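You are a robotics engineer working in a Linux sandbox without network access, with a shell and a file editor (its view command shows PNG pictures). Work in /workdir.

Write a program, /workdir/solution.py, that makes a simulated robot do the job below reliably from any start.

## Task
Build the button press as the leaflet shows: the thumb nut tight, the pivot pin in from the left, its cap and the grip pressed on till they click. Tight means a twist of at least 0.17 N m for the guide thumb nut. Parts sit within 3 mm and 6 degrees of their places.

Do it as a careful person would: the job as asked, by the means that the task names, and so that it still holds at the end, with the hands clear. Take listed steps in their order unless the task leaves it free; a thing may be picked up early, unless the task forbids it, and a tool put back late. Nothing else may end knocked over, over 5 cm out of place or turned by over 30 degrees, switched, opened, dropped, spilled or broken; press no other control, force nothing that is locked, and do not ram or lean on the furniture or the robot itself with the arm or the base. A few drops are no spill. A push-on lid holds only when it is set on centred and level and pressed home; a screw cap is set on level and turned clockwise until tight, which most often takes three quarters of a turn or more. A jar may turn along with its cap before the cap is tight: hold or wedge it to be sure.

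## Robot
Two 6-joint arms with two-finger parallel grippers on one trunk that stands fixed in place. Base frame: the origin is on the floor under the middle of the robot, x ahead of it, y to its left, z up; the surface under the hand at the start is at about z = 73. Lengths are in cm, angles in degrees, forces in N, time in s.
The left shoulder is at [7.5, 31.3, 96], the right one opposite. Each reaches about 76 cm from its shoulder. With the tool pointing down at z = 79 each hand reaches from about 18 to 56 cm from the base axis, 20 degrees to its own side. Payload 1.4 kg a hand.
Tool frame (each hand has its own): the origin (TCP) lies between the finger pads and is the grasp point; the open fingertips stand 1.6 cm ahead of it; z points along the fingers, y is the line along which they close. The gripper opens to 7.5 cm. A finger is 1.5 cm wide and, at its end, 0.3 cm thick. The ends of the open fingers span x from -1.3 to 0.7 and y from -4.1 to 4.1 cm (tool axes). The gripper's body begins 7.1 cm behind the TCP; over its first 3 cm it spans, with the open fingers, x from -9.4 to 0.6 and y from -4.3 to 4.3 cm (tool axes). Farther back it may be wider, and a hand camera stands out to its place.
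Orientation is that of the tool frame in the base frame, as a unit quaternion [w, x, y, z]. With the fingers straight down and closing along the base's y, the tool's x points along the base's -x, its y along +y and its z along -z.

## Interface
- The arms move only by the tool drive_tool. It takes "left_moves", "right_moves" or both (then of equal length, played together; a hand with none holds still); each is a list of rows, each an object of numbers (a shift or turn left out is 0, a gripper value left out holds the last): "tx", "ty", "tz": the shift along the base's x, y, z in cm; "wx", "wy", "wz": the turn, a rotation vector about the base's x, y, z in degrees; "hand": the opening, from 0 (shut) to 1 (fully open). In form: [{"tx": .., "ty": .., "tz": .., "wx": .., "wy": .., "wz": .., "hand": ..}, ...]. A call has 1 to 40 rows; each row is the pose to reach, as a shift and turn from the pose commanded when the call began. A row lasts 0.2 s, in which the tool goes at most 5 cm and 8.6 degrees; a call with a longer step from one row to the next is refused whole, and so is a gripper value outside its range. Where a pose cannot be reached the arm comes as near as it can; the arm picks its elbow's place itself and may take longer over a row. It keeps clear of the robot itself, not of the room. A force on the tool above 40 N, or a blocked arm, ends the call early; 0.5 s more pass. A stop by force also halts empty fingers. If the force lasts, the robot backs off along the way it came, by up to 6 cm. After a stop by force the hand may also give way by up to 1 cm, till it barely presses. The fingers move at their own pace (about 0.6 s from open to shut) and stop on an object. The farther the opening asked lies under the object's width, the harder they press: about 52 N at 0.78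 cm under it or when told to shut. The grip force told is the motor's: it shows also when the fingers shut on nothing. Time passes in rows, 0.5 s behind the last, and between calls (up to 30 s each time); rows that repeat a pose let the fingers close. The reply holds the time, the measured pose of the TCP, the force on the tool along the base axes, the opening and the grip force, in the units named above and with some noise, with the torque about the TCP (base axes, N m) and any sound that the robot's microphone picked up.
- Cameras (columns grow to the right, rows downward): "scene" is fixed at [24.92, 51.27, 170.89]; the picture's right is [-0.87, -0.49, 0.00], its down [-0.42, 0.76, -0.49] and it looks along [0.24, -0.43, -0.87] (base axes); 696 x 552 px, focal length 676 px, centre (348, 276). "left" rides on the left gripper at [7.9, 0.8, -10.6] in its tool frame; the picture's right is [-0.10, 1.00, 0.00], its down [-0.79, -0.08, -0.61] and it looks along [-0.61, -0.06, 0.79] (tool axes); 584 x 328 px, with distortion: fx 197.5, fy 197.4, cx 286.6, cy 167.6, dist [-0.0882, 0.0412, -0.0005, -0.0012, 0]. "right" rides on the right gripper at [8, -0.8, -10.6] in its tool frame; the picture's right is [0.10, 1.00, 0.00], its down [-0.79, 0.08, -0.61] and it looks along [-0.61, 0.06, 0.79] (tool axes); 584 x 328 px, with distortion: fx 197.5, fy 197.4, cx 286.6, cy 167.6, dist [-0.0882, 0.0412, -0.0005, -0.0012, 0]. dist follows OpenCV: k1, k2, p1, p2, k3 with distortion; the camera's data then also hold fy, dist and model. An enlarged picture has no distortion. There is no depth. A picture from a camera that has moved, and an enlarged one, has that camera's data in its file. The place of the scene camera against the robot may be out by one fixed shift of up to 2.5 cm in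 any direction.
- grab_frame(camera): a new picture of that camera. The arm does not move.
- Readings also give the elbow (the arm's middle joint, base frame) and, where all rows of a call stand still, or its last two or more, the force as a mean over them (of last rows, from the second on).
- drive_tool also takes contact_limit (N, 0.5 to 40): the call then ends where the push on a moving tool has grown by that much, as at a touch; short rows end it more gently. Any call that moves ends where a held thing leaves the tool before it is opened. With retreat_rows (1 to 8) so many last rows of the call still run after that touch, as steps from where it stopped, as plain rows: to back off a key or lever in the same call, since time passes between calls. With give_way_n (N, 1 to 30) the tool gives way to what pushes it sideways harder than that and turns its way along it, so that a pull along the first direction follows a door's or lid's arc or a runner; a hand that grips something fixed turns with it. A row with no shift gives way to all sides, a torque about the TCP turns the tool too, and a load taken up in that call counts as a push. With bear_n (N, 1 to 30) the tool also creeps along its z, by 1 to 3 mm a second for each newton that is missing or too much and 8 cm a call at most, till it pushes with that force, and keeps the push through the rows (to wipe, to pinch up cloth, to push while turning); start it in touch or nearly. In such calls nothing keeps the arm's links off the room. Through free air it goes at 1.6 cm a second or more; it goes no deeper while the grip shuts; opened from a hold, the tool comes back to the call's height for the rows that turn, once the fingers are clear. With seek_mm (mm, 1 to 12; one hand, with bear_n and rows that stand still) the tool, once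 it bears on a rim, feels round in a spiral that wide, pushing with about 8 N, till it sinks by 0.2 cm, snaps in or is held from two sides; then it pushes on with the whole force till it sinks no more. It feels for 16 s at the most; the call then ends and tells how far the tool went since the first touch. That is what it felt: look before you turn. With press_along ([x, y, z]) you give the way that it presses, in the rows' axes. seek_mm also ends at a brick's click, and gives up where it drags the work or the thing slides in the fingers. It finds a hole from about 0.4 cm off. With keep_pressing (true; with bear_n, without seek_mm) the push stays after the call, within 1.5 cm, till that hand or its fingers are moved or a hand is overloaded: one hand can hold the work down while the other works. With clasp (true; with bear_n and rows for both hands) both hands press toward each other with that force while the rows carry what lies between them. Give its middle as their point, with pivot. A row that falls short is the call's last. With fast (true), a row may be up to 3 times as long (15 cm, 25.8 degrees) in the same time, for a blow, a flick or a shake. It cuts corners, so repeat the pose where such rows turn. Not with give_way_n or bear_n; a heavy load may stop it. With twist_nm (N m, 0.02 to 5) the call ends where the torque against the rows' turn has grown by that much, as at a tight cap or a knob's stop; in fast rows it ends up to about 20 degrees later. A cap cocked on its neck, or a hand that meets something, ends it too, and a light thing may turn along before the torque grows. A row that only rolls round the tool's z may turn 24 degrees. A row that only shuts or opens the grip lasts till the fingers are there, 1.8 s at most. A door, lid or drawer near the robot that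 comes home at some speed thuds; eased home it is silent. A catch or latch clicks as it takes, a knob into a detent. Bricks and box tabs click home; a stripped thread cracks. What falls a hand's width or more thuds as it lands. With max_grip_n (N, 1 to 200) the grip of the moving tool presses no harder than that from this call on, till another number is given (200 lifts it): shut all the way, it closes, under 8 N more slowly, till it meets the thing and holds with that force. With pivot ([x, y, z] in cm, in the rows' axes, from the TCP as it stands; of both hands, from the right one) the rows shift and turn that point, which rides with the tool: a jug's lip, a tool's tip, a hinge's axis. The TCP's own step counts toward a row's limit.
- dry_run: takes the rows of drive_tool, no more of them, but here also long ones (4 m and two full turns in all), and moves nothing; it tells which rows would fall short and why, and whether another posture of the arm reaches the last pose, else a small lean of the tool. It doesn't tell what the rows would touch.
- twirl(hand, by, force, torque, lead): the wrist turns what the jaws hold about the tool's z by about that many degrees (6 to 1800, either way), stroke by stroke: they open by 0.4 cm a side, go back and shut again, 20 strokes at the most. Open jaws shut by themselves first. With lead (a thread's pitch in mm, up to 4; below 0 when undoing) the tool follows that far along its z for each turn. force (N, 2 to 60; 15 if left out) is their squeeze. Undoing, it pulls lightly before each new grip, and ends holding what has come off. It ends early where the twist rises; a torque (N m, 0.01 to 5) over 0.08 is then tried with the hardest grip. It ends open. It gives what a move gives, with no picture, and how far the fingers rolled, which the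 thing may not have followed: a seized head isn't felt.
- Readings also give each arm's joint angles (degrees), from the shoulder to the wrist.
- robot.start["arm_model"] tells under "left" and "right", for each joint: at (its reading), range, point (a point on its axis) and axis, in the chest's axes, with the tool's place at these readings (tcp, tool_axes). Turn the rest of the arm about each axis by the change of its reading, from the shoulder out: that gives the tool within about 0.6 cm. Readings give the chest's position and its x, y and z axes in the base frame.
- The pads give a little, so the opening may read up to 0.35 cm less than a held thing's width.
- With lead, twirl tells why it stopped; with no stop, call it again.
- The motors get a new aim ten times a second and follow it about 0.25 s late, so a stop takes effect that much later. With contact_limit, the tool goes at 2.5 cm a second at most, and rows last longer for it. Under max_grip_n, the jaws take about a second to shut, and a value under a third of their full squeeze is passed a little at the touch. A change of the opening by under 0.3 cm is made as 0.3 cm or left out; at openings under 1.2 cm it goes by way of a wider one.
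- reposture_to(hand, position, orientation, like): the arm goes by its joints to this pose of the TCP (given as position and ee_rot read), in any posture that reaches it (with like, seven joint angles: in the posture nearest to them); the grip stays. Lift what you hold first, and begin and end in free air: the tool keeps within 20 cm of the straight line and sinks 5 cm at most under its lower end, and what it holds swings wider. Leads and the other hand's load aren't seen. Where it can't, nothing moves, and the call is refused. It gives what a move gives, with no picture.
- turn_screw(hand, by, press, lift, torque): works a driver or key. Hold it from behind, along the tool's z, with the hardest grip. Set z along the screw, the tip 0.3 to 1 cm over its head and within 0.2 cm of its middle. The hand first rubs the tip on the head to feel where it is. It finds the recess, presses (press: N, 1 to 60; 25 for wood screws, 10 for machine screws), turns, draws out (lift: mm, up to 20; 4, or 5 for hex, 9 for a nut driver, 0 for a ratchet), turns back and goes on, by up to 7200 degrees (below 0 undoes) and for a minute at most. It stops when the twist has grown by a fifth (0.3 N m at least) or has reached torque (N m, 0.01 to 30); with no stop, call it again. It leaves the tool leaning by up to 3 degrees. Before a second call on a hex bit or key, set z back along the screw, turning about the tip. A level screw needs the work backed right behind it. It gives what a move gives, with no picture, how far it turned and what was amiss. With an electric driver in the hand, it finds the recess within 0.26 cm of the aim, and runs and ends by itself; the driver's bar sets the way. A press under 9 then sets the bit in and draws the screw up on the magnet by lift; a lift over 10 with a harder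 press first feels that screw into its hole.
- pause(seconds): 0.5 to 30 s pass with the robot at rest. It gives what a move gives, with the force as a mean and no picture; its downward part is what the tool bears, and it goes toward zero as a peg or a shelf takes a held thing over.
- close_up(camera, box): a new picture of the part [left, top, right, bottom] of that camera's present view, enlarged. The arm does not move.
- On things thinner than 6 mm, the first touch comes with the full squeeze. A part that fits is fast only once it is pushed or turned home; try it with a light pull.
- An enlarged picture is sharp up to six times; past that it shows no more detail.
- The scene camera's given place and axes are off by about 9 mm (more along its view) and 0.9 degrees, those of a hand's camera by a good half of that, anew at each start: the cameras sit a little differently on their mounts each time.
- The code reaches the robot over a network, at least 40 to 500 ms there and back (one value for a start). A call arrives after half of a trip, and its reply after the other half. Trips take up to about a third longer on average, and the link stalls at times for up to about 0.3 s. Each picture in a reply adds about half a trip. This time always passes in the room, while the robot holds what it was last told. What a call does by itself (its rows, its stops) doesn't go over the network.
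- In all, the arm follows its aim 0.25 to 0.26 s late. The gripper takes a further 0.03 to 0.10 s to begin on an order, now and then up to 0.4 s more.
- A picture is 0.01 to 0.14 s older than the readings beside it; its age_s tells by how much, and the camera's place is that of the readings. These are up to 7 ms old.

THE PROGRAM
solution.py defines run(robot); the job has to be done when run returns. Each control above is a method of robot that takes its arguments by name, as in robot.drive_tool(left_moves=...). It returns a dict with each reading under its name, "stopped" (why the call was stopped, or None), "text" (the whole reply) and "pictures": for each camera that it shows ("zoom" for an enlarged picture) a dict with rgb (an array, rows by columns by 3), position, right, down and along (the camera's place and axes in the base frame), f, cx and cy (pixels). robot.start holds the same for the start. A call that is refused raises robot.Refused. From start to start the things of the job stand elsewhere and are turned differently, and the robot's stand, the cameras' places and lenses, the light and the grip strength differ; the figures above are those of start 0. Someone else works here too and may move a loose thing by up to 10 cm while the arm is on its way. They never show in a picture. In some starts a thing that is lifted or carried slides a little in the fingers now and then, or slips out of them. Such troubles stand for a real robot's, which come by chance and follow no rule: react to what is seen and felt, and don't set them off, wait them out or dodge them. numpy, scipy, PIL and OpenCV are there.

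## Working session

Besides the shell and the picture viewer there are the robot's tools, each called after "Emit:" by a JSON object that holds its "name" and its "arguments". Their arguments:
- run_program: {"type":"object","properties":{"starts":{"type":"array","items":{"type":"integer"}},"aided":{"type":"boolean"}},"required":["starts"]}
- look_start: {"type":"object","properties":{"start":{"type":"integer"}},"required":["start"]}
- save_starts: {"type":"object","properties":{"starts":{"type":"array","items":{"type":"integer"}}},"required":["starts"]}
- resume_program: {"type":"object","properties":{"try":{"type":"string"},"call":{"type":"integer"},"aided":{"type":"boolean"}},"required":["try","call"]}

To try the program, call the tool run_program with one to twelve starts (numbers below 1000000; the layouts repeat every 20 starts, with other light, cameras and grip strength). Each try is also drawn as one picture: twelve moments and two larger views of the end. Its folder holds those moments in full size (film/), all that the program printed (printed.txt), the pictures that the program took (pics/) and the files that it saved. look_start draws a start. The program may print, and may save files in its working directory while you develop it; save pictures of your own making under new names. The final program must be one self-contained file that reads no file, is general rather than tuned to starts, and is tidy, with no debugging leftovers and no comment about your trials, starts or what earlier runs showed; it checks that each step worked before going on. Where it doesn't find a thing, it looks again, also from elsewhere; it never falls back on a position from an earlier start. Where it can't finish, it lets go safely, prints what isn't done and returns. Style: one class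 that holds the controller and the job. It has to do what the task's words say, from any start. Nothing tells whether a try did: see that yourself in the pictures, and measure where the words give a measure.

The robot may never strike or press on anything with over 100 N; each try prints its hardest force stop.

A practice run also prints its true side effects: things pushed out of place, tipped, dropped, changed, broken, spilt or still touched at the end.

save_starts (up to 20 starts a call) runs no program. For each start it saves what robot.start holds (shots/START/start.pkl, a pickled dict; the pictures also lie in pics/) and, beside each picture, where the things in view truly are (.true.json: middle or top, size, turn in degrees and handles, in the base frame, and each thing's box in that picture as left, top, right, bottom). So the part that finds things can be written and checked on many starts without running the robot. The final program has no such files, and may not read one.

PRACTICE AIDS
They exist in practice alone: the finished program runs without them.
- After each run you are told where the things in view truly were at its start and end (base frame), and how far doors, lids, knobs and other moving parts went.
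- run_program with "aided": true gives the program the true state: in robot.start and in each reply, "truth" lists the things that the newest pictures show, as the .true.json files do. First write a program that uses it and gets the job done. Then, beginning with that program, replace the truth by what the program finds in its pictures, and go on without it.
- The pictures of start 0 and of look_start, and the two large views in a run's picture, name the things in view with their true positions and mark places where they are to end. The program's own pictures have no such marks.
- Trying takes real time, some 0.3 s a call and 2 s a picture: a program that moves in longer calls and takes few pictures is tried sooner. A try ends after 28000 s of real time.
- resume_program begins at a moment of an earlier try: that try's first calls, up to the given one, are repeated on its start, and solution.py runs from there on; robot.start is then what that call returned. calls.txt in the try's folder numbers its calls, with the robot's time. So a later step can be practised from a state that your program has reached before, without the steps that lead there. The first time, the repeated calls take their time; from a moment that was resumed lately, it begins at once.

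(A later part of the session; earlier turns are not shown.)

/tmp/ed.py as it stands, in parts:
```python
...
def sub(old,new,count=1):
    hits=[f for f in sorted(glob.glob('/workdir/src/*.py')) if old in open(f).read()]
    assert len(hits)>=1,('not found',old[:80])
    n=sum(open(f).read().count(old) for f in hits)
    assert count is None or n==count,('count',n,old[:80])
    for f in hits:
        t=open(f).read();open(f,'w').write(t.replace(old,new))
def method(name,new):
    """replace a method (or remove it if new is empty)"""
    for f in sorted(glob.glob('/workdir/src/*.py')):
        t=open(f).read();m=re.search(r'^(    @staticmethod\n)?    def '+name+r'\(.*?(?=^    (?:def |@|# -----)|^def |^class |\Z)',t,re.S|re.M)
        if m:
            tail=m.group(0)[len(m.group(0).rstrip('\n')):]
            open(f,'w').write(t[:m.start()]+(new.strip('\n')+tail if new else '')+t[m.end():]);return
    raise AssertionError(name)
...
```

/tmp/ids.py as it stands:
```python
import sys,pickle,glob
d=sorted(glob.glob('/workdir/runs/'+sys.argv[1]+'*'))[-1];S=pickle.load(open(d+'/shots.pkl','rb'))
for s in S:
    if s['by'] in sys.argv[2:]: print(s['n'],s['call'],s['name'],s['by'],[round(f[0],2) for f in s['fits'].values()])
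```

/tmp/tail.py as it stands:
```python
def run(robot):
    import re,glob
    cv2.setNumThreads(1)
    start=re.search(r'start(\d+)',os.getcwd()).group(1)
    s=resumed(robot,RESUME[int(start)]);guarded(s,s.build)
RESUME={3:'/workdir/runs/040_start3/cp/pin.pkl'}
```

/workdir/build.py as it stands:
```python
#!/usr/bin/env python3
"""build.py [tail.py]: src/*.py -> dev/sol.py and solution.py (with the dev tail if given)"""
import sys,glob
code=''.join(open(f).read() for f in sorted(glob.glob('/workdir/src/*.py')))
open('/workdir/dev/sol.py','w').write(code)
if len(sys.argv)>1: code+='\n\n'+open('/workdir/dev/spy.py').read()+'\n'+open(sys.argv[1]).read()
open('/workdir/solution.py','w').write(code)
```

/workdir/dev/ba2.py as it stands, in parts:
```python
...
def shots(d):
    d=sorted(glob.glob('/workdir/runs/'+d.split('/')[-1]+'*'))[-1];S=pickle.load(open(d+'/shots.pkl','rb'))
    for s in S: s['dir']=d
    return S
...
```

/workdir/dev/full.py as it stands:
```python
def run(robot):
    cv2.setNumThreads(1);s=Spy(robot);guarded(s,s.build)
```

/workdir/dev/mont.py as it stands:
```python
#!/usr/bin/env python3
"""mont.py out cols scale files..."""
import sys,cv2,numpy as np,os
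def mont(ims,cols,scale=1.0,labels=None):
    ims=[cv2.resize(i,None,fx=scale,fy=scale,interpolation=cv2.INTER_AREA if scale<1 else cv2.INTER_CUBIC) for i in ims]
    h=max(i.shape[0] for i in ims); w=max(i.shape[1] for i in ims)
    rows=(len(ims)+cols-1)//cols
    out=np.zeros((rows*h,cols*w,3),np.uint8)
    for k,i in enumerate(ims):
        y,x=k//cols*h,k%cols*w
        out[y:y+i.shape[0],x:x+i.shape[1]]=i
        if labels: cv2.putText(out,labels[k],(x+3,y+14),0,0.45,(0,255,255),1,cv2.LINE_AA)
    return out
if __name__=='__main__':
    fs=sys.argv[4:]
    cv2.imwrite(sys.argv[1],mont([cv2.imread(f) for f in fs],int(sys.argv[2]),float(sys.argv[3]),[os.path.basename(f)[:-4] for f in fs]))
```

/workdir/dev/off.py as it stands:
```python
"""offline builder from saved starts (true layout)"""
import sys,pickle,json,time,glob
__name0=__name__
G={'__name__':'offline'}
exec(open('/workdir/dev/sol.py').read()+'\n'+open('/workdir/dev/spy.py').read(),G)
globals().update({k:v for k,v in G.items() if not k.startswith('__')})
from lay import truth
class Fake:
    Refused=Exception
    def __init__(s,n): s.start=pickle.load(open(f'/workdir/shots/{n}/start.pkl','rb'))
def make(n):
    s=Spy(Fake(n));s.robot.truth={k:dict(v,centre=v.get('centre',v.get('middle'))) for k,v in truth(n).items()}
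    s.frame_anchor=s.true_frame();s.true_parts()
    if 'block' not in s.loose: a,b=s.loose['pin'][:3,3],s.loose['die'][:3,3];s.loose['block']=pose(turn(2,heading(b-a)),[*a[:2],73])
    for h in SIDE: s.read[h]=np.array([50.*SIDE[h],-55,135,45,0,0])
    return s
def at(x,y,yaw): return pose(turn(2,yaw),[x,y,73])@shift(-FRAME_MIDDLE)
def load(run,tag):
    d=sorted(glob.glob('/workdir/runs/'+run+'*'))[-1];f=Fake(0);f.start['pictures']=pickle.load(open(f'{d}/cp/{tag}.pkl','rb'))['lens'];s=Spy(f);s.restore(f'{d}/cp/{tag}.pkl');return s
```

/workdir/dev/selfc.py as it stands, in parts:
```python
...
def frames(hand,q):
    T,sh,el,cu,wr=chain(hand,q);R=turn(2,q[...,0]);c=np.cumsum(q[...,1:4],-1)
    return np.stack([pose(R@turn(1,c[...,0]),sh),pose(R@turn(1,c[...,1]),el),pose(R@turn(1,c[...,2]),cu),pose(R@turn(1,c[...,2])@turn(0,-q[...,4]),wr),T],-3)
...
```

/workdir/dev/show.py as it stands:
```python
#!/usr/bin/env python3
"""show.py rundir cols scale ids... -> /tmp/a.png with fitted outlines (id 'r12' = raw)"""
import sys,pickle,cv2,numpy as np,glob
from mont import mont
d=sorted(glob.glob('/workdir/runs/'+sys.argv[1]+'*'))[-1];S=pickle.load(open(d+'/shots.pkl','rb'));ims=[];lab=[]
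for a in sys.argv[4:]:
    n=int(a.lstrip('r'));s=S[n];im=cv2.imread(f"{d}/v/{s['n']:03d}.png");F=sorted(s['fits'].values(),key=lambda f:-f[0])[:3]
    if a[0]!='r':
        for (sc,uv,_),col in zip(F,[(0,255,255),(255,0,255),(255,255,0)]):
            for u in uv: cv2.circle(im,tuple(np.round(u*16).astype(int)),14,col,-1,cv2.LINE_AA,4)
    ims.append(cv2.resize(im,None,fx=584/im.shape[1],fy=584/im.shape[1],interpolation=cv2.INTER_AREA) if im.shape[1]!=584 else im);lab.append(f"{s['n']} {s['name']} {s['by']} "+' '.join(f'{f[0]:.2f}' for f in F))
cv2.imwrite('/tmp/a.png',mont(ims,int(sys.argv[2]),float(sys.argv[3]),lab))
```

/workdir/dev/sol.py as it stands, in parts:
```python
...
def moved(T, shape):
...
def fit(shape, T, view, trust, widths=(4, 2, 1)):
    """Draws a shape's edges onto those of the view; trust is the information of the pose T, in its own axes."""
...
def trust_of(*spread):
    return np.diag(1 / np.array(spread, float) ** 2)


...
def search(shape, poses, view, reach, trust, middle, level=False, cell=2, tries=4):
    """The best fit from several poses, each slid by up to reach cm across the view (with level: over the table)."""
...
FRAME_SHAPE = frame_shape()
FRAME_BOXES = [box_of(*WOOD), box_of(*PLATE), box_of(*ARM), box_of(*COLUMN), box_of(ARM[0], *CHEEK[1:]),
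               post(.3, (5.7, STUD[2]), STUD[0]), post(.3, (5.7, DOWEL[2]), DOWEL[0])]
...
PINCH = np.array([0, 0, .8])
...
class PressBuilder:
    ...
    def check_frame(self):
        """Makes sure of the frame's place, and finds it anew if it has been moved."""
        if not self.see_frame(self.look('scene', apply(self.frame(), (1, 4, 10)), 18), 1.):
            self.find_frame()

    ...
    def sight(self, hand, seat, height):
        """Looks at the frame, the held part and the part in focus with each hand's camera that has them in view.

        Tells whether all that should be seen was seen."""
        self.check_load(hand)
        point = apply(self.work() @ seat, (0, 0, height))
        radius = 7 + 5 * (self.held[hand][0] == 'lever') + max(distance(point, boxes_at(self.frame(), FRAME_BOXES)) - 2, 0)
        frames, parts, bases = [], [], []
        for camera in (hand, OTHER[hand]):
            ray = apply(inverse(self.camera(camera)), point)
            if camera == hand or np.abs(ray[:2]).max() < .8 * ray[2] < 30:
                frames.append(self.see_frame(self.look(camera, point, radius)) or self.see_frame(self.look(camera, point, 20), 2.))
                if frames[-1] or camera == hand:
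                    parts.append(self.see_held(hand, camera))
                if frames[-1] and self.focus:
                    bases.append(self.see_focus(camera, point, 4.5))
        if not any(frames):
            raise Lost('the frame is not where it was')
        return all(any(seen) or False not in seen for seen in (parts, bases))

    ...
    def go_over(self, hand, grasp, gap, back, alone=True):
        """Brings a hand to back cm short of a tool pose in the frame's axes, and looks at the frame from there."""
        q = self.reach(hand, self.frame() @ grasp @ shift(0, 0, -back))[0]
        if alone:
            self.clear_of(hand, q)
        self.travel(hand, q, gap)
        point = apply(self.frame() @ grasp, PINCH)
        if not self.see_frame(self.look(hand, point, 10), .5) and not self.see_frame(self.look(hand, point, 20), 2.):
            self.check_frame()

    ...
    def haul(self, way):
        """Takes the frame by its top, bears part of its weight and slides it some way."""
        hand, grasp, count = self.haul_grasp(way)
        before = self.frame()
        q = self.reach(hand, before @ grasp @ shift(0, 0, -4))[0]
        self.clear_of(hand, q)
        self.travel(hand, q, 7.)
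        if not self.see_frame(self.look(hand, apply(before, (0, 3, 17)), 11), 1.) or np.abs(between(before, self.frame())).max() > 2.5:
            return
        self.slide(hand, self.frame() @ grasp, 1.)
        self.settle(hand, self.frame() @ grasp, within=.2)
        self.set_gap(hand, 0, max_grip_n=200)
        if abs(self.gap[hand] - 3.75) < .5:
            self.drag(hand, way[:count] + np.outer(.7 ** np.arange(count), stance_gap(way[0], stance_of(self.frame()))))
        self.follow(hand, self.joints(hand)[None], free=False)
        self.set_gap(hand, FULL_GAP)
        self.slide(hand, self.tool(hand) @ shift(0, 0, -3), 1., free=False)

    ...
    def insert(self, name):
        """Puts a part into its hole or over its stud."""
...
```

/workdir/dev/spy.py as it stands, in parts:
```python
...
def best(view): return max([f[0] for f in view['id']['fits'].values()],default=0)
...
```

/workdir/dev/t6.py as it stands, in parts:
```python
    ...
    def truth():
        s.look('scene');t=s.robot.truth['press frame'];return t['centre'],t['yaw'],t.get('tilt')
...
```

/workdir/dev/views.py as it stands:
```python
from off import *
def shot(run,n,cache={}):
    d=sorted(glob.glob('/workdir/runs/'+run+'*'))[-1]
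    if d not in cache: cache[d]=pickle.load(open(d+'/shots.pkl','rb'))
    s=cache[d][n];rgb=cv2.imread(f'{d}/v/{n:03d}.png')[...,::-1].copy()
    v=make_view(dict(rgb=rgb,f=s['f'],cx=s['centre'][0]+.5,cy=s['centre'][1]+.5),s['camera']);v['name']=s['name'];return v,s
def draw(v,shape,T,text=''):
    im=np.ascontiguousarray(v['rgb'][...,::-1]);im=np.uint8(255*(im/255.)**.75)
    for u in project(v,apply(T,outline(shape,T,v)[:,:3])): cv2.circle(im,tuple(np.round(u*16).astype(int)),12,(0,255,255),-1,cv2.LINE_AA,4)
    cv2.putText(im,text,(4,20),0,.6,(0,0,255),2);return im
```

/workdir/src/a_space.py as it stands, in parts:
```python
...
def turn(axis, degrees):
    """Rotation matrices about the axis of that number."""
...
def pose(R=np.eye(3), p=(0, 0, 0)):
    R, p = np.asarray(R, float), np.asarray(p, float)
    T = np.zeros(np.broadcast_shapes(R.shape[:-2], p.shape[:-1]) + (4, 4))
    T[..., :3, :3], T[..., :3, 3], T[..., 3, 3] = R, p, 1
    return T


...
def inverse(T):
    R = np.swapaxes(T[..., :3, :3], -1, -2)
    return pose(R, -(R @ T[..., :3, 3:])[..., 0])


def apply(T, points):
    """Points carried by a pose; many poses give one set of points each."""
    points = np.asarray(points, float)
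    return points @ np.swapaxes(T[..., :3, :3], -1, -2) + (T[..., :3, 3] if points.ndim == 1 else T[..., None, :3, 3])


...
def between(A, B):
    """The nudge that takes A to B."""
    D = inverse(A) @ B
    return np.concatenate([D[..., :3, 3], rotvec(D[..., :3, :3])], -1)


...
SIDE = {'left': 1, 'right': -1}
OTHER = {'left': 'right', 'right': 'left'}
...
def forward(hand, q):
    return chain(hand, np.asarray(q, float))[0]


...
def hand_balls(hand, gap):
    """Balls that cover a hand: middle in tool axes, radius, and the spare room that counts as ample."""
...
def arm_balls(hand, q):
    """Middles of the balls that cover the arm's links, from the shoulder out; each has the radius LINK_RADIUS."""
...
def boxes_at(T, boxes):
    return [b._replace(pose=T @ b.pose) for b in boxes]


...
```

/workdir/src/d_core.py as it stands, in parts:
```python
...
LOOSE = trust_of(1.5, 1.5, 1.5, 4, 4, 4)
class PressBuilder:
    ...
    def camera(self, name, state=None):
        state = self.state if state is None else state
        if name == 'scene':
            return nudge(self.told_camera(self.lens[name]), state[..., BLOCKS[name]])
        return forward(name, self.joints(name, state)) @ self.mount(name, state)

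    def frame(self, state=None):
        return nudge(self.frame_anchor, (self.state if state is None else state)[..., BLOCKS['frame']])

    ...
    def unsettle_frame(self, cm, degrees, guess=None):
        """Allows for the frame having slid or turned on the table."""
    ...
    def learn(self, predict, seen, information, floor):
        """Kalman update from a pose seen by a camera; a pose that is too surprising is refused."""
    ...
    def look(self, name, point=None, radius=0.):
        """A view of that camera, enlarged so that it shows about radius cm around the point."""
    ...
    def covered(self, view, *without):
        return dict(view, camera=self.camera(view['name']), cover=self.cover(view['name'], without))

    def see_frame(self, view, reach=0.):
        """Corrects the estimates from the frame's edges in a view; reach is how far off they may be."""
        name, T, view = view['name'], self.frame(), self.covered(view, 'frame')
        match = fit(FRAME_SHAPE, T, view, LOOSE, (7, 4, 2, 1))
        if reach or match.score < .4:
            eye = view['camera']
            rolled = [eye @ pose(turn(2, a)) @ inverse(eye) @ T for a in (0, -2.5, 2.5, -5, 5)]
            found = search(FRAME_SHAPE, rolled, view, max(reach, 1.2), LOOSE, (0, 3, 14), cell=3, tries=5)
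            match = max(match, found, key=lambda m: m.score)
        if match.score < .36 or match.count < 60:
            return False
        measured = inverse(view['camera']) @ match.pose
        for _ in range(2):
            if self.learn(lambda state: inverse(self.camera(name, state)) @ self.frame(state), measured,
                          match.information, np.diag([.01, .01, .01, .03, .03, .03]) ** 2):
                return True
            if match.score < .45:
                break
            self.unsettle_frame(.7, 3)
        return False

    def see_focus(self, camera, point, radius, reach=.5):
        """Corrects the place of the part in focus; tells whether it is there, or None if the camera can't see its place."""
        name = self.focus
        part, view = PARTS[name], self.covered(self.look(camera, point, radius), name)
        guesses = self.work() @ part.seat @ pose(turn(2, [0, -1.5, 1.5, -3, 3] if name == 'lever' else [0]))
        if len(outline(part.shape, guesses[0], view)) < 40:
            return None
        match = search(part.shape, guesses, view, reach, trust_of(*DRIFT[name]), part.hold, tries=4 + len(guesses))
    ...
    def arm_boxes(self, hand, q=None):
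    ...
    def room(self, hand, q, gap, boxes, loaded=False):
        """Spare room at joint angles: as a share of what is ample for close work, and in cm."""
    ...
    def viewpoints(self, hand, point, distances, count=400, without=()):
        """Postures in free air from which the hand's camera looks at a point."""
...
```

```bash
cd /workdir; export OMP_NUM_THREADS=1 OPENBLAS_NUM_THREADS=1; python build.py dev/full.py; cat > /tmp/t.py <<'E'
import sys;sys.path.insert(0,'/workdir/dev')
from views import *
from mont import mont
v,d=shot('042_start43',239);T=d['frame'];ims=[draw(v,FRAME_SHAPE,T,'prior')]
for tr in (LOOSE,trust_of(.4,.4,.4,1,1,1),trust_of(.2,.2,.2,.4,.4,.4)):
  for w in ((7,4,2,1),(12,7,4,2,1)):
    m=fit(FRAME_SHAPE,T,v,tr,w);print(m.score,m.count,between(T,m.pose),np.sqrt(np.diag(np.linalg.inv(m.information))))
    if len(w)==4: ims.append(draw(v,FRAME_SHAPE,m.pose,'%.2f'%m.score))
cv2.imwrite('/tmp/a.png',mont(ims,2,1.,['']*4))
E
python /tmp/t.py; cat runs/042_start*/log.txt | grep "frame ok" | awk -F'[][]' '{split($2,a," "); m=0; for(i=4;i<=6;i++){x=a[i]<0?-a[i]:a[i]; if(x>m)m=x}; b=(m>5)?">5":(m>2)?">2":(m>1)?">1":"<1"; c[b]++} END{for(k in c)print k,c[k]}'; grep -c "frame FAILED" runs/042_start*/log.txt
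```

```text
0.535078688586126 331 [ 0.73 -0.39 -0.08  0.63  0.53 10.94] [0.14 0.06 0.01 0.17 0.35 0.35]
0.6006995283486958 329 [ 0.57 -0.85 -0.08 -0.16 -0.31 -0.36] [0.15 0.05 0.01 0.13 0.36 0.36]
0.40762616555796166 321 [-0.17 -0.53 -0.06  0.48  0.63  0.5 ] [0.15 0.06 0.01 0.16 0.34 0.56]
0.5972053584953002 326 [ 0.32 -0.75 -0.09  0.12  0.28  0.03] [0.14 0.05 0.01 0.14 0.35 0.38]
0.3601156681159692 327 [ 0.06 -0.39 -0.06  0.35  0.32  0.05] [0.19 0.07 0.01 0.21 0.37 1.34]
0.5865282437418164 325 [ 0.28 -0.71 -0.09  0.26  0.29  0.04] [0.14 0.05 0.01 0.14 0.34 0.39]
<1 706
>1 8
>2 2
>5 7
runs/042_start40/log.txt:1
runs/042_start42/log.txt:0
runs/042_start43/log.txt:8
runs/042_start48/log.txt:1
runs/042_start52/log.txt:2
runs/042_start55/log.txt:0
```

View /tmp/a.png

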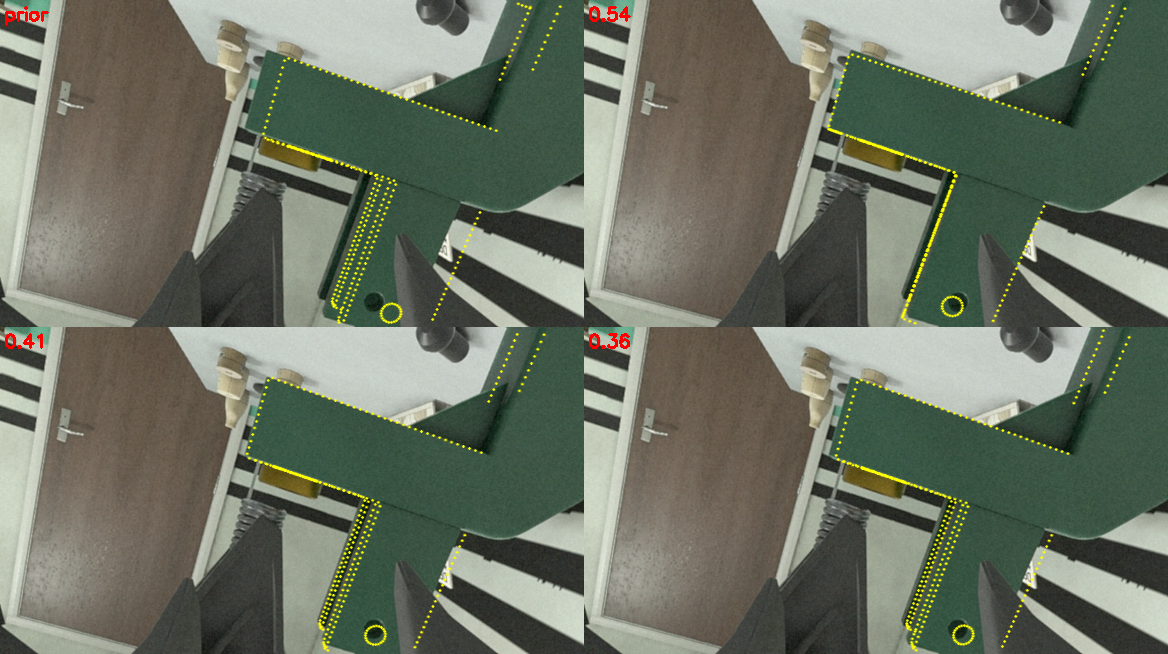

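```bash
cd /workdir; python - <<'E'
import sys;sys.path.insert(0,'/workdir/dev')
from ed import *
method('see_frame','''    def see_frame(self, view, reach=0.):
        """Corrects the estimates from the frame's edges in a view; reach is how far off they may be.

        Only a wide view, searched 2 cm or more, is believed when it says that the frame has moved."""
        name, T, view = view['name'], self.frame(), self.covered(view, 'frame')
        matches = [fit(FRAME_SHAPE, T, view, LOOSE, (7, 4, 2, 1)),
                   search(FRAME_SHAPE, [T], view, 1.2, trust_of(.5, .5, .5, .7, .7, .7), (0, 3, 14), cell=3, tries=2)]
        if reach or max(match.score for match in matches) < .4:
            eye = view['camera']
            rolled = [eye @ pose(turn(2, a)) @ inverse(eye) @ T for a in (0, -2.5, 2.5, -5, 5)]
            matches.append(search(FRAME_SHAPE, rolled, view, max(reach, 1.2), LOOSE, (0, 3, 14), cell=3, tries=5))
        match = max(matches, key=lambda match: match.score - .006 * np.linalg.norm(between(T, match.pose)[3:]))
        if match.score < .36 or match.count < 60:
            return False
        measured = inverse(view['camera']) @ match.pose
        for _ in range(2):
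            if self.learn(lambda state: inverse(self.camera(name, state)) @ self.frame(state), measured,
                          match.information, np.diag([.01, .01, .01, .03, .03, .03]) ** 2):
                return True
            if match.score < .45 or reach < 2:
                break
            self.unsettle_frame(.7, 3)
        return False

    def look_at_frame(self, hand, point, radius, reach=0.):
        """Sees the frame around a point with a hand's camera, in a wider view if need be."""
        return self.see_frame(self.look(hand, point, radius), reach) or self.see_frame(self.look(hand, point, 20), 2.)
''')
sub("self.see_frame(self.look(camera, point, radius)) or self.see_frame(self.look(camera, point, 20), 2.))","self.look_at_frame(camera, point, radius))")
sub('''        point = apply(self.frame() @ grasp, PINCH)
        if not self.see_frame(self.look(hand, point, 10), .5) and not self.see_frame(self.look(hand, point, 20), 2.):''','''        if not self.look_at_frame(hand, apply(self.frame() @ grasp, PINCH), 10, .5):''')
sub("if not self.see_frame(self.look('scene', apply(self.frame(), (1, 4, 10)), 18), 1.):","if not self.see_frame(self.look('scene', apply(self.frame(), (1, 4, 10)), 18), 2.):")
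sub("if not self.see_frame(self.look(hand, apply(before, (0, 3, 17)), 11), 1.) or","if not self.look_at_frame(hand, apply(before, (0, 3, 17)), 11, 1.) or")
E
cd dev; python /tmp/ids.py 042_start48 identify inspect_loose overviews | awk '{printf "%s:%s:%s:%s ", $1,$3,substr($4,1,3),$5}' | cut -c1-1800; python - <<'E'
import pickle,cv2,numpy as np
from mont import mont
ims=[cv2.imread(f'/workdir/runs/042_start40/v/{n}.png') for n in (305,309)]
a=cv2.imread('/workdir/runs/042_start48/v/000.png');print(a.shape)
import sys;sys.path.insert(0,'/workdir/dev')
from off import *
s=load('042_start48','ready');print({k:v[:3,3] for k,v in s.loose.items()},s.faint,s.robot.truth['pivot cap'],[ (b.pose[:3,3]-b.half)[:2] for b in s.fixtures])
v,d=None,None
cv2.imwrite('/tmp/a.png',np.hstack([np.vstack(ims),cv2.resize(a,None,fx=656/552,fy=656/552)]))
E
```

```text
0:scene:ove:[0.64] 19:scene:ove:[] 20:scene:ide:[0.57] 21:scene:ide:[0.29] 22:scene:ide:[0.66] 23:scene:ide:[0.32, 24:scene:ide:[0.22, 25:scene:ide:[0.31, 26:scene:ide:[0.69, 27:scene:ide:[0.27, 28:scene:ide:[0.26, 29:scene:ide:[0.75, 30:scene:ide:[0.42, 31:scene:ide:[0.57, 32:scene:ide:[0.4, 33:scene:ide:[0.21, 34:scene:ide:[0.18, 35:scene:ide:[0.44, 36:scene:ide:[0.37, 37:scene:ide:[0.38, 38:scene:ide:[0.37, 39:scene:ide:[0.24, 40:scene:ide:[0.36, 41:scene:ide:[0.38, 42:scene:ide:[0.38, 53:scene:ove:[] 54:scene:ide:[0.43] 55:scene:ide:[0.21] 56:scene:ide:[0.63] 57:left:ins:[0.54] 58:right:ins:[0.29] 59:right:ove:[] 60:right:ide:[0.29] 61:right:ide:[0.74] 62:right:ide:[0.71] 63:right:ide:[0.71] 64:right:ide:[0.76] 65:right:ide:[0.27] 66:right:ide:[0.35] 67:right:ide:[0.74] 68:right:ove:[] 69:right:ide:[0.19] 70:right:ide:[0.68] 71:right:ins:[0.57] 497:scene:ove:[] 498:scene:ide:[0.95] 499:scene:ide:[0.61] 500:scene:ide:[0.47]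 501:scene:ide:[0.94] 502:scene:ide:[0.87] 503:scene:ide:[0.49] 504:scene:ide:[] 505:scene:ide:[] 506:scene:ide:[] 507:scene:ide:[0.16] 508:scene:ide:[0.95] 509:scene:ide:[0.0] 510:scene:ide:[0.94] 511:scene:ide:[0.27] 512:scene:ide:[0.27] 513:scene:ide:[0.44] 514:scene:ide:[0.27] 515:scene:ide:[0.34] 516:scene:ide:[0.49] 517:scene:ide:[0.43] 518:scene:ide:[0.49] 519:scene:ide:[0.36] 520:scene:ide:[0.34] 521:left:ins:[0.34] 522:right:ove:[] 523:right:ide:[0.44] 524:right:ide:[0.27] 525:right:ide:[0.32] 526:right:ide:[0.66] 527:right:ide:[0.62] 528:right:ide:[] 529:right:ide:[0.63] 530:right:ide:[0.43] 531:right:ide:[] 532:right:ide:[0.87] 533:right:ide:[0.9] 534:right:ide:[0.88] 535:right:ide:[0.45] 536:right:ide:[0.56] 537:right:ide:[0.52] 538:right:ide:[0.75] 539:right:ide:[0.78] 540:right:ins:[0.57] 546:scene:ove:[] 547:scene:ide:[0.5] 548:scene
(552, 696, 3)
{'block': array([51.3 , 31.43, 72.49]), 'pin': array([51.29, 31.47, 73.29]), 'lever': array([32.11, -8.28, 72.49]), 'grip': array([ 39.81, -28.97,  73.65]), 'ram': array([43.34, 36.04, 72.49]), 'bush': array([68.51, 19.68, 72.5 ]), 'nut': array([ 46.37, -17.36,  72.5 ]), 'spring': array([33.51, 36.74, 72.49]), 'cap': array([69.97, 18.05, 72.5 ]), 'die': array([54.38, 26.84, 74.57]), 'guide': array([ 56.64, -22.05,  72.49])} {'cap', 'guide', 'die'} {'name': 'pivot cap', 'centre': [61.3, -16.2, 73.8], 'size': [2.0, 2.0, 1.7], 'yaw': 31.0, 'tilt': 0, 'foot_top_z': [73.0, 74.7]} [array([ 91. , -13.5]), array([85. , -7.5]), array([76. , -1.5]), array([76. ,  4.5]), array([76. , 10.5]), array([74. , 16.5]), array([73. , 22.5]), array([73. , 28.5]), array([73. , 34.5]), array([73. , 40.5]), array([73. , 46.5]), array([73. , 52.5]), array([57. , 58.5]), array([60. , 64.5]), array([64. , 70.5]), array([64. , 76.5])]Traceback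 (most recent call last):
  File "<stdin>", line 9, in <module>
    return _nx.concatenate(arrs, 1, dtype=dtype, casting=casting)
           ~~~~~~~~~~~~~~~^^^^^^^^^^^^^^^^^^^^^^^^^^^^^^^^^^^^^^^
ValueError: all the input array dimensions except for the concatenation axis must match exactly, but along dimension 0, the array at index 0 has size 654 and the array at index 1 has size 656
```

View /tmp/a.png

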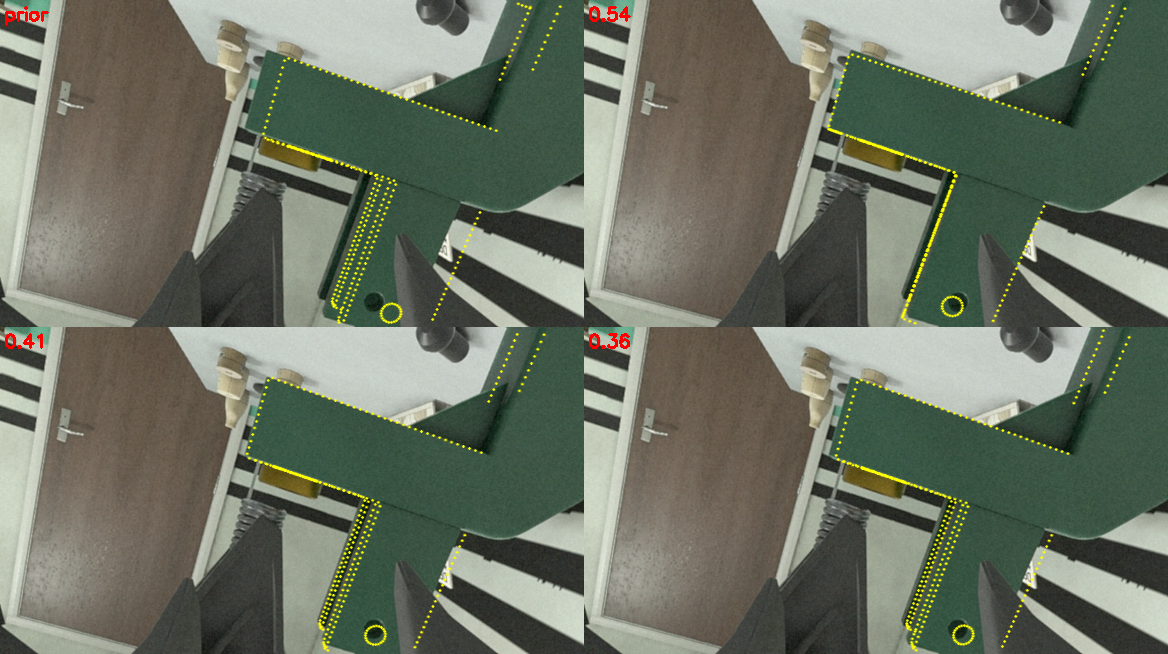

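```bash
cd /workdir; grep -v "^   v\|drag\|settle" runs/042_start48/log.txt | cut -c1-190 | grep -v "lag\|CHECK\|sought \[\]\|enter\|lower\|leave\|see_seated" | sed -n '/DONE nut/,$p' | head -44; sed -n '/take left die/,/enter/p' runs/042_start48/log.txt | grep -v "^   v.*frame ok\|settle" | cut -c1-150 | head -24; cd dev; python show.py 042_start40 2 .8 305 309
```

```text
[#721 t=1191 real=1170 cpu=143] DONE nut (array([ 6.68, -0.04,  7.2 ]), 0, -72.0)
[#732 t=1206 real=1187 cpu=146] STEP bush
[#732 t=1206 real=1187 cpu=147] plan bush left 45 None
[#747 t=1229 real=1197 cpu=147] take left bush True gap 2.69 [-11.  68.  57.  15.   8.   8.]
[#784 t=1272 real=1238 cpu=151] DONE bush (array([ 0.08, -0.02, 16.5 ]), 0, 48.0)
   ! #785 drive_tool None ["right hand out of reach, approached as far as the arm can: row 14 (row 14: the arm would meet the robot's body; short by 0.6 cm and 1.0 degrees)"]
[#796 t=1281 real=1251 cpu=155] STEP spring
[#796 t=1281 real=1252 cpu=155] plan spring left 30 None
[#806 t=1303 real=1262 cpu=157] take left spring True gap 2.14 [ 11.  13. 153. -15.   9.  16.]
[#849 t=1346 real=1310 cpu=164] DONE spring (array([ 0.18,  0.08, 19.5 ]), 0, -82.0)
[#859 t=1361 real=1325 cpu=167] STEP ram
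[#859 t=1361 real=1325 cpu=167] plan ram left 40 None
[#868 t=1377 real=1333 cpu=168] take left ram True gap 2.5 [  9.  10. 135.  -3.   1.   1.]
   ! #936 drive_tool None ["right hand out of reach, approached as far as the arm can: row 17 (row 17: the arm would meet the robot's body; short by 2.5 cm and 5.0 degrees)"]
   ! #938 drive_tool None ["right hand out of reach, approached as far as the arm can: row 2 (row 2: the arm would meet the robot's body; short by 3.4 cm and 6.0 degrees)"]
[#944 t=1446 real=1416 cpu=176] DONE ram (array([ 0.08,  0.08, 16.7 ]), 0, 67.0)
[#952 t=1455 real=1428 cpu=179] STEP lever
[#952 t=1455 real=1428 cpu=179] plan lever right 25 None
[#965 t=1475 real=1440 cpu=180] take right lever True gap 1.6 [-17.  55.  78.  44.  24.  77.]
[#1012 t=1521 real=1525 cpu=184] DONE lever (array([ 0.04, -2.22, 22.7 ]), 90, -89.0)
[#1020 t=1535 real=1538 cpu=187] STEP pin
[#1020 t=1535 real=1538 cpu=188] plan pin left 20 None
[#1032 t=1553 real=1548 cpu=188] take left pin True gap 1.82 [ 2. 37. 90. 34. -0. -2.]
[#1067 t=1590 real=1596 cpu=192] DONE pin (array([-0.13,  5.38, 22.7 ]), 90, 1.0)
[#1074 t=1606 real=1608 cpu=194] STEP cap
[#1074 t=1606 real=1609 cpu=195] plan cap left 45 [39. 17.]
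[#1077 t=1616 real=1613 cpu=195] forget ['cap'] None
[#1077 t=1616 real=1613 cpu=195] take left cap False gap 4.03 [-13.  63.  66.   6.   9.   9.]
[#1109 t=1652 real=1662 cpu=212] inspect_loose ['cap'] None
[#1131 t=1675 real=1688 cpu=222] inspect_loose ['cap'] None
[#1131 t=1675 real=1688 cpu=222] survey 48 pics; sought ['cap'] errors {'grip': 1.5, 'cap': 1.5} frame [ 48.51  -5.79 -88.14] ([47.6, -6.5], -89.0, 0)
[#1131 t=1675 real=1688 cpu=222] plan cap right 30 None
[#1133 t=1680 real=1690 cpu=222] forget ['cap'] None
[#1133 t=1680 real=1690 cpu=222] take right cap False gap 4.0 [ 17.  58.  67.  26.  -9. -15.]
[#1166 t=1725 real=1740 cpu=239] inspect_loose ['cap'] None
[#1191 t=1743 real=1763 cpu=245] inspect_loose ['cap'] None
[#1191 t=1743 real=1763 cpu=245] survey 51 pics; sought ['cap'] errors {'grip': 1.5, 'cap': 6.0} frame [ 48.5   -5.78 -88.16] ([47.6, -6.5], -89.0, 0)
[#1191 t=1743 real=1768 cpu=250] TROUBLE cap there is no way to take the cap
[#1191 t=1743 real=1768 cpu=250] recover [Trouble('there is no way to take the cap')] None
   ! #1192 drive_tool None ["left hand out of reach, approached as far as the arm can: row 26 (row 26: the arm would meet the robot's body; short by 1.5 cm and 3.0 degrees)"]
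[#1199 t=1764 real=1782 cpu=252] STEP cap
[#1199 t=1764 real=1787 cpu=257] TROUBLE cap there is no way to take the cap
[#1199 t=1764 real=1787 cpu=257] recover [Trouble('there is no way to take the cap')] None
[#1203 t=1764 real=1794 cpu=259] STEP cap
[#247 t=376 real=418 cpu=106] take left die True gap 2.27 [ -21.   53.   88.   32.   39. -102.]
   ! #248 drive_tool None ['the left forearm leant on something, up to 14 N']
   v156 left held None 0.00 [-0. -0.  0.] [-0.  0.  0.]
   v158 left held None 0.00 [ 0.02 -0.01  0.  ] [ 0.01 -0.02 -0.  ]
   v160 left held None 0.00 [ 0. -0. -0.] [-0. -0. -0.]
   #267 rock [-0.07 -0.1   1.07] -> [-0.18 -0.08  0.94  0.33  0.35 -0.15] lag [-0.3 -1.3 -0.7 -0.1] [0.5 0.8 0.1 1.1]
   #268 rock [-0.18 -0.08  0.94] -> [-0.13 -0.11  0.95  0.35 -0.4  -0.01] lag [-0.3 -1.3 -0.7 -0.1] [0.5 0.8 0.1 1.1]
   v162 left held None 0.00 [ 0.  0. -0.] [ 0.   -0.01  0.  ]
   v164 left held None 0.00 [ 0.    0.01 -0.  ] [ 0.   -0.01  0.  ]
   #283 rock [-0.09  0.11  1.06] -> [-0.08  0.19  0.98  0.72 -0.05  0.04] lag [-0.3 -1.5 -0.5 -0.2] [0.5 0.8 0.2 0.8]
   #284 rock [-0.08  0.19  0.98] -> [-0.16  0.24  0.94  0.76  0.38 -0.01] lag [-0.3 -1.5 -0.5 -0.2] [0.5 0.8 0.2 0.8]
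   v166 left held None 0.00 [ 0.  0. -0.] [ 0.   -0.01  0.  ]
   v168 left held None 0.00 [0.04 0.01 0.03] [ 0.03 -0.08 -0.03]
   v170 left held None 0.00 [ 0.01 -0.   -0.  ] [ 0.    0.   -0.01]
   v172 left held None 0.00 [0.   0.   0.01] [-0.  0.  0.]
   #309 lean_in [-0.04  0.08  1.56] -> [-0.4   0.2   1.12  0.92  0.31  0.26] lag [-0.4 -1.8 -0.8 -0.1] [0.5 0.9 0.1 0.9]
   #310 rock [-0.4   0.2   1.12] -> [-0.3   0.28  0.93  0.51  0.83  0.15] lag [-0.4 -1.8 -0.8 -0.1] [0.5 0.9 0.1 0.9]
   #311 rock [-0.3   0.28  0.93] -> [-0.31  0.22  0.92  1.53  0.9  -0.11] lag [-0.4 -1.8 -0.8 -0.1] [0.5 0.9 0.1 0.9]
   v174 left held None 0.00 [ 0.   -0.01 -0.03] [-0.02  0.03  0.  ]
   v176 left held None 0.00 [0.   0.01 0.01] [ 0.01 -0.01  0.  ]
   #327 rock [ 0.2  -0.26  1.06] -> [-0.08 -0.11  0.95  0.14  0.08  0.02] lag [-0.5 -1.9 -1.5  0.1] [ 0.4  0.9 -0.1  0.9]
   #328 rock [-0.08 -0.11  0.95] -> [-0.08 -0.07  0.99  0.31  0.12  0.05] lag [-0.5 -1.9 -1.5  0.1] [ 0.4  0.9 -0.1  0.9]
   v178 left held None 0.00 [ 0.  0. -0.] [ 0.   -0.01  0.  ]
   v180 left held None 0.00 [-0.01 -0.   -0.01] [-0.01  0.02  0.  ]
```

View /tmp/a.png

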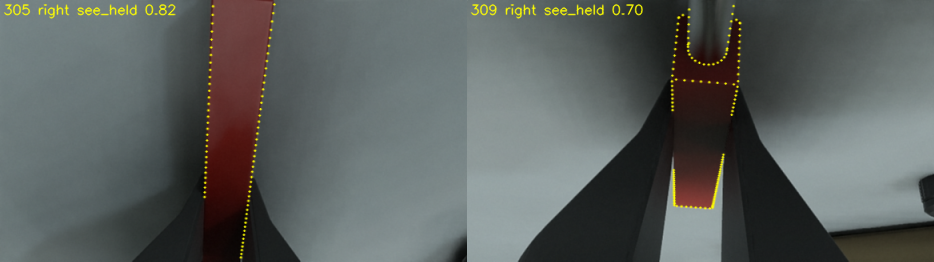

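```bash
cd /workdir; sed -n '/STEP cap/,/TROUBLE/p' runs/042_start48/log.txt | grep "cap loose" | head; cd dev; python /tmp/ids.py 042_start48 inspect_loose take | tail -6; python show.py 042_start48 3 .75 155 156 540 $(python /tmp/ids.py 042_start48 inspect_loose take | tail -3 | cut -d' ' -f1)
```

```text
   v492 cap loose 0.17 None
   v541 cap loose 0.84 None
492 1077 left take [0.17]
521 1109 left inspect_loose [0.34]
540 1131 right inspect_loose [0.57]
541 1133 right take [0.84]
570 1166 left inspect_loose [0.29]
592 1191 right inspect_loose [0.47]
```

View /tmp/a.png

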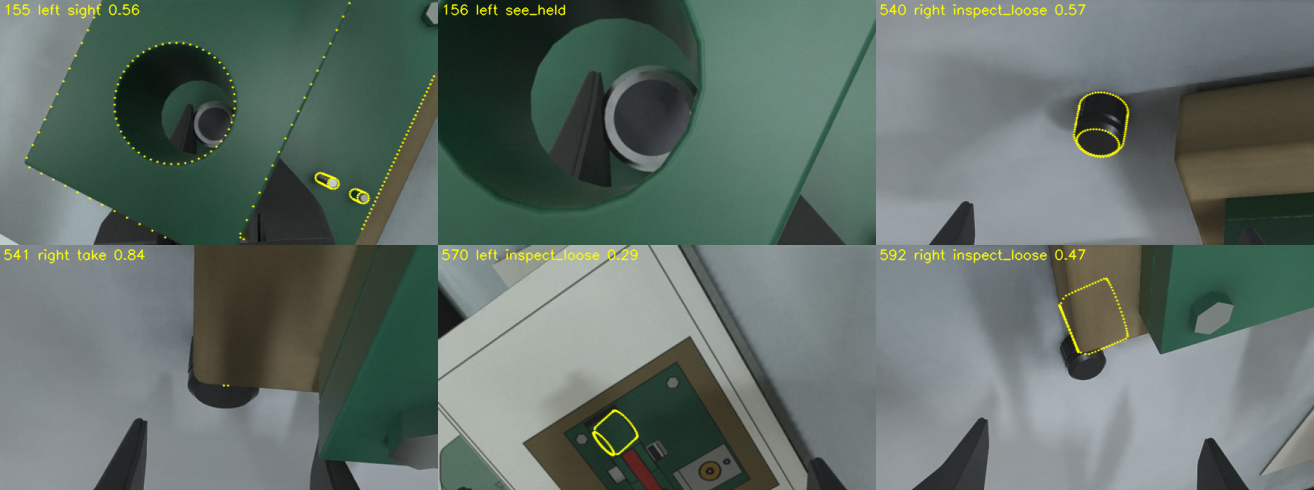

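```bash
cd /workdir; export OMP_NUM_THREADS=1 OPENBLAS_NUM_THREADS=1; python build.py dev/full.py; cd dev; cat > /tmp/t.py <<'E'
import sys;sys.path.insert(0,'/workdir/dev')
from selfc import *
rows=[]
for d in D:
    if d['kind']!='arm' or d['n']<3: continue
    h=d['hand'];Q={h:d['edge'],OTHER[h]:d['other']};best=None
    for a in SIDE:
        b=hand_balls(a,d['gap'][a]);P=apply(forward(a,Q[a]),b[:,:3]);L=arm_balls(OTHER[a],Q[OTHER[a]])
        dd=np.linalg.norm(P[:,None]-L,axis=2)-b[:,3:4]-4.8;i,j=np.unravel_index(dd.argmin(),dd.shape)
        if best is None or dd.min()<best[0]: best=(dd.min(),j,i-len(b),apply(inverse(frames(OTHER[a],Q[OTHER[a]])[0 if j<5 else 1 if j<12 else 2]),P[i]))
    s.read[OTHER[h]]=d['other'];s.gap=d['gap']
    if s.room(h,d['edge'],d['gap'][h],s.arm_boxes(OTHER[h]))[1]>1.: rows.append(best)
for r in sorted(rows,key=lambda r:r[1]): print(round(r[0],1),r[1],r[2],r[3].round(1),end=' | ')
s=load('042_start48','home');print()
print([(b.pose[:3,3]-b.half)[:2].round() .tolist() for b in s.fixtures])
q=np.array([-21.,53,88,32,39,-102]);print(arm_balls('left',q)[[5,6,11,12,13]],s.room('left',q,2.3,boxes_at(s.frame(),FRAME_BOXES)))
S=pickle.load(open('/workdir/runs/042_start48/shots.pkl','rb'));d=S[156];print(d['read']);q=d['read']['left'];print(s.room('left',q,2.3,boxes_at(s.frame(),FRAME_BOXES)),arm_balls('left',q)[[5,6,11,12,13]])
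s.read=dict(d['read']);s.gap=dict(d['gap']);p=apply(s.frame(),(0,0,6));c=s.viewpoints('right',p,(16,27),700);print(len(c),(s.room('right',c,7.5,s.arm_boxes('left'))[1]>4).sum(),apply(inverse(s.camera('right')),p))
E
python /tmp/t.py; sed -n '244,256p' ../runs/042_start48/calls.txt
```

```text
1.3 0 -86 [ 2.4 -6.1  1. ] | 2.2 2 -1 [-8.6 -2.8 11.7] | 4.8 4 -60 [ 7.  -7.2 21.3] | 2.9 5 -1 [-1.9  9.3  2.6] | 4.2 6 -60 [-7.6 -9.3  1. ] | 2.4 7 -1 [-5.   9.2  4.5] | 2.3 7 -1 [-5.5  9.2  4.5] | 2.6 7 -1 [-5.7  9.4  6.4] | 2.5 7 -1 [-5.9  9.3  3.7] | 3.0 7 -1 [-4.3  9.7  4.4] | 2.5 7 -1 [-5.9  9.4  3.7] | 2.3 7 -1 [-5.8  9.2  4.5] | 2.9 7 -1 [-3.8  9.5  5.5] | 2.6 7 -1 [-6.2  9.4  3.1] | 2.9 7 -1 [-3.   9.3  5.8] | 2.1 7 -197 [-7.3  6.7  6.1] | 2.0 7 -198 [-6.8  6.6  6.7] | 1.9 7 -86 [-8.2 -6.9  4.5] | 2.6 7 -203 [-6.2 -7.3  6.2] | 2.7 7 -197 [-0.9 -5.5  6.2] | 2.5 7 -197 [-1.2 -5.6  5.7] | 2.9 7 -202 [-2.1 -6.5  6. ] | 2.9 8 -186 [-1.9 -6.6  9.4] | 2.2 8 -141 [-2.  -6.1  9.7] | 3.1 8 -85 [-5.5  8.   7.4] | 2.5 9 -66 [-2.2  6.5 16.8] | 3.7 9 -60 [-6.1 -9.  14.3] | 2.3 9 -11 [-7.7 -7.4 13.9] | 0.5 13 -193 [-9.7  1.5  7.6] | 0.6 13 -195 [-9.6  1.9  8.4] | 0.3 13 -185 [-9.5 -0.5  9. ] | 0.5 13 -165 [-9.7  1.5  8.4] | 
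[[91.0, -14.0], [85.0, -8.0], [76.0, -2.0], [76.0, 4.0], [76.0, 10.0], [74.0, 16.0], [73.0, 22.0], [73.0, 28.0], [73.0, 34.0], [73.0, 40.0], [73.0, 46.0], [73.0, 52.0], [57.0, 58.0], [60.0, 64.0], [64.0, 70.0], [64.0, 76.0]]
[[ 27.55  21.73 111.89]
 [ 31.9   20.06 115.66]
 [ 46.3   14.53  96.62]
 [ 47.14  14.21  89.28]
 [ 51.31  12.61  89.83]] (np.float64(2.8000000000000003), np.float64(4.2))
{'left': array([-58.12,  62.46,  61.66,  55.88,  38.32, -87.12]), 'right': array([-75.87, -66.16, 142.5 ,  22.76,   0.74,   1.59])}
(np.float64(0.5408451531614575), np.float64(0.6057465715408326)) [[ 19.42   8.42 108.21]
 [ 21.2    5.57 113.17]
 [ 31.91 -11.66  99.43]
 [ 31.91 -11.66  92.03]
 [ 34.29 -15.48  92.03]]
0 0 [ 47.09  -3.7  -33.94]
244 373.4 s drive_tool
245 374.5 s drive_tool
246 376.1 s drive_tool
247 376.3 s close_up
248 384.0 s drive_tool
249 384.2 s close_up
250 384.6 s close_up
251 385.7 s drive_tool
252 386.6 s drive_tool
253 387.5 s drive_tool
254 387.6 s close_up
255 388.0 s close_up
256 388.9 s drive_tool
```

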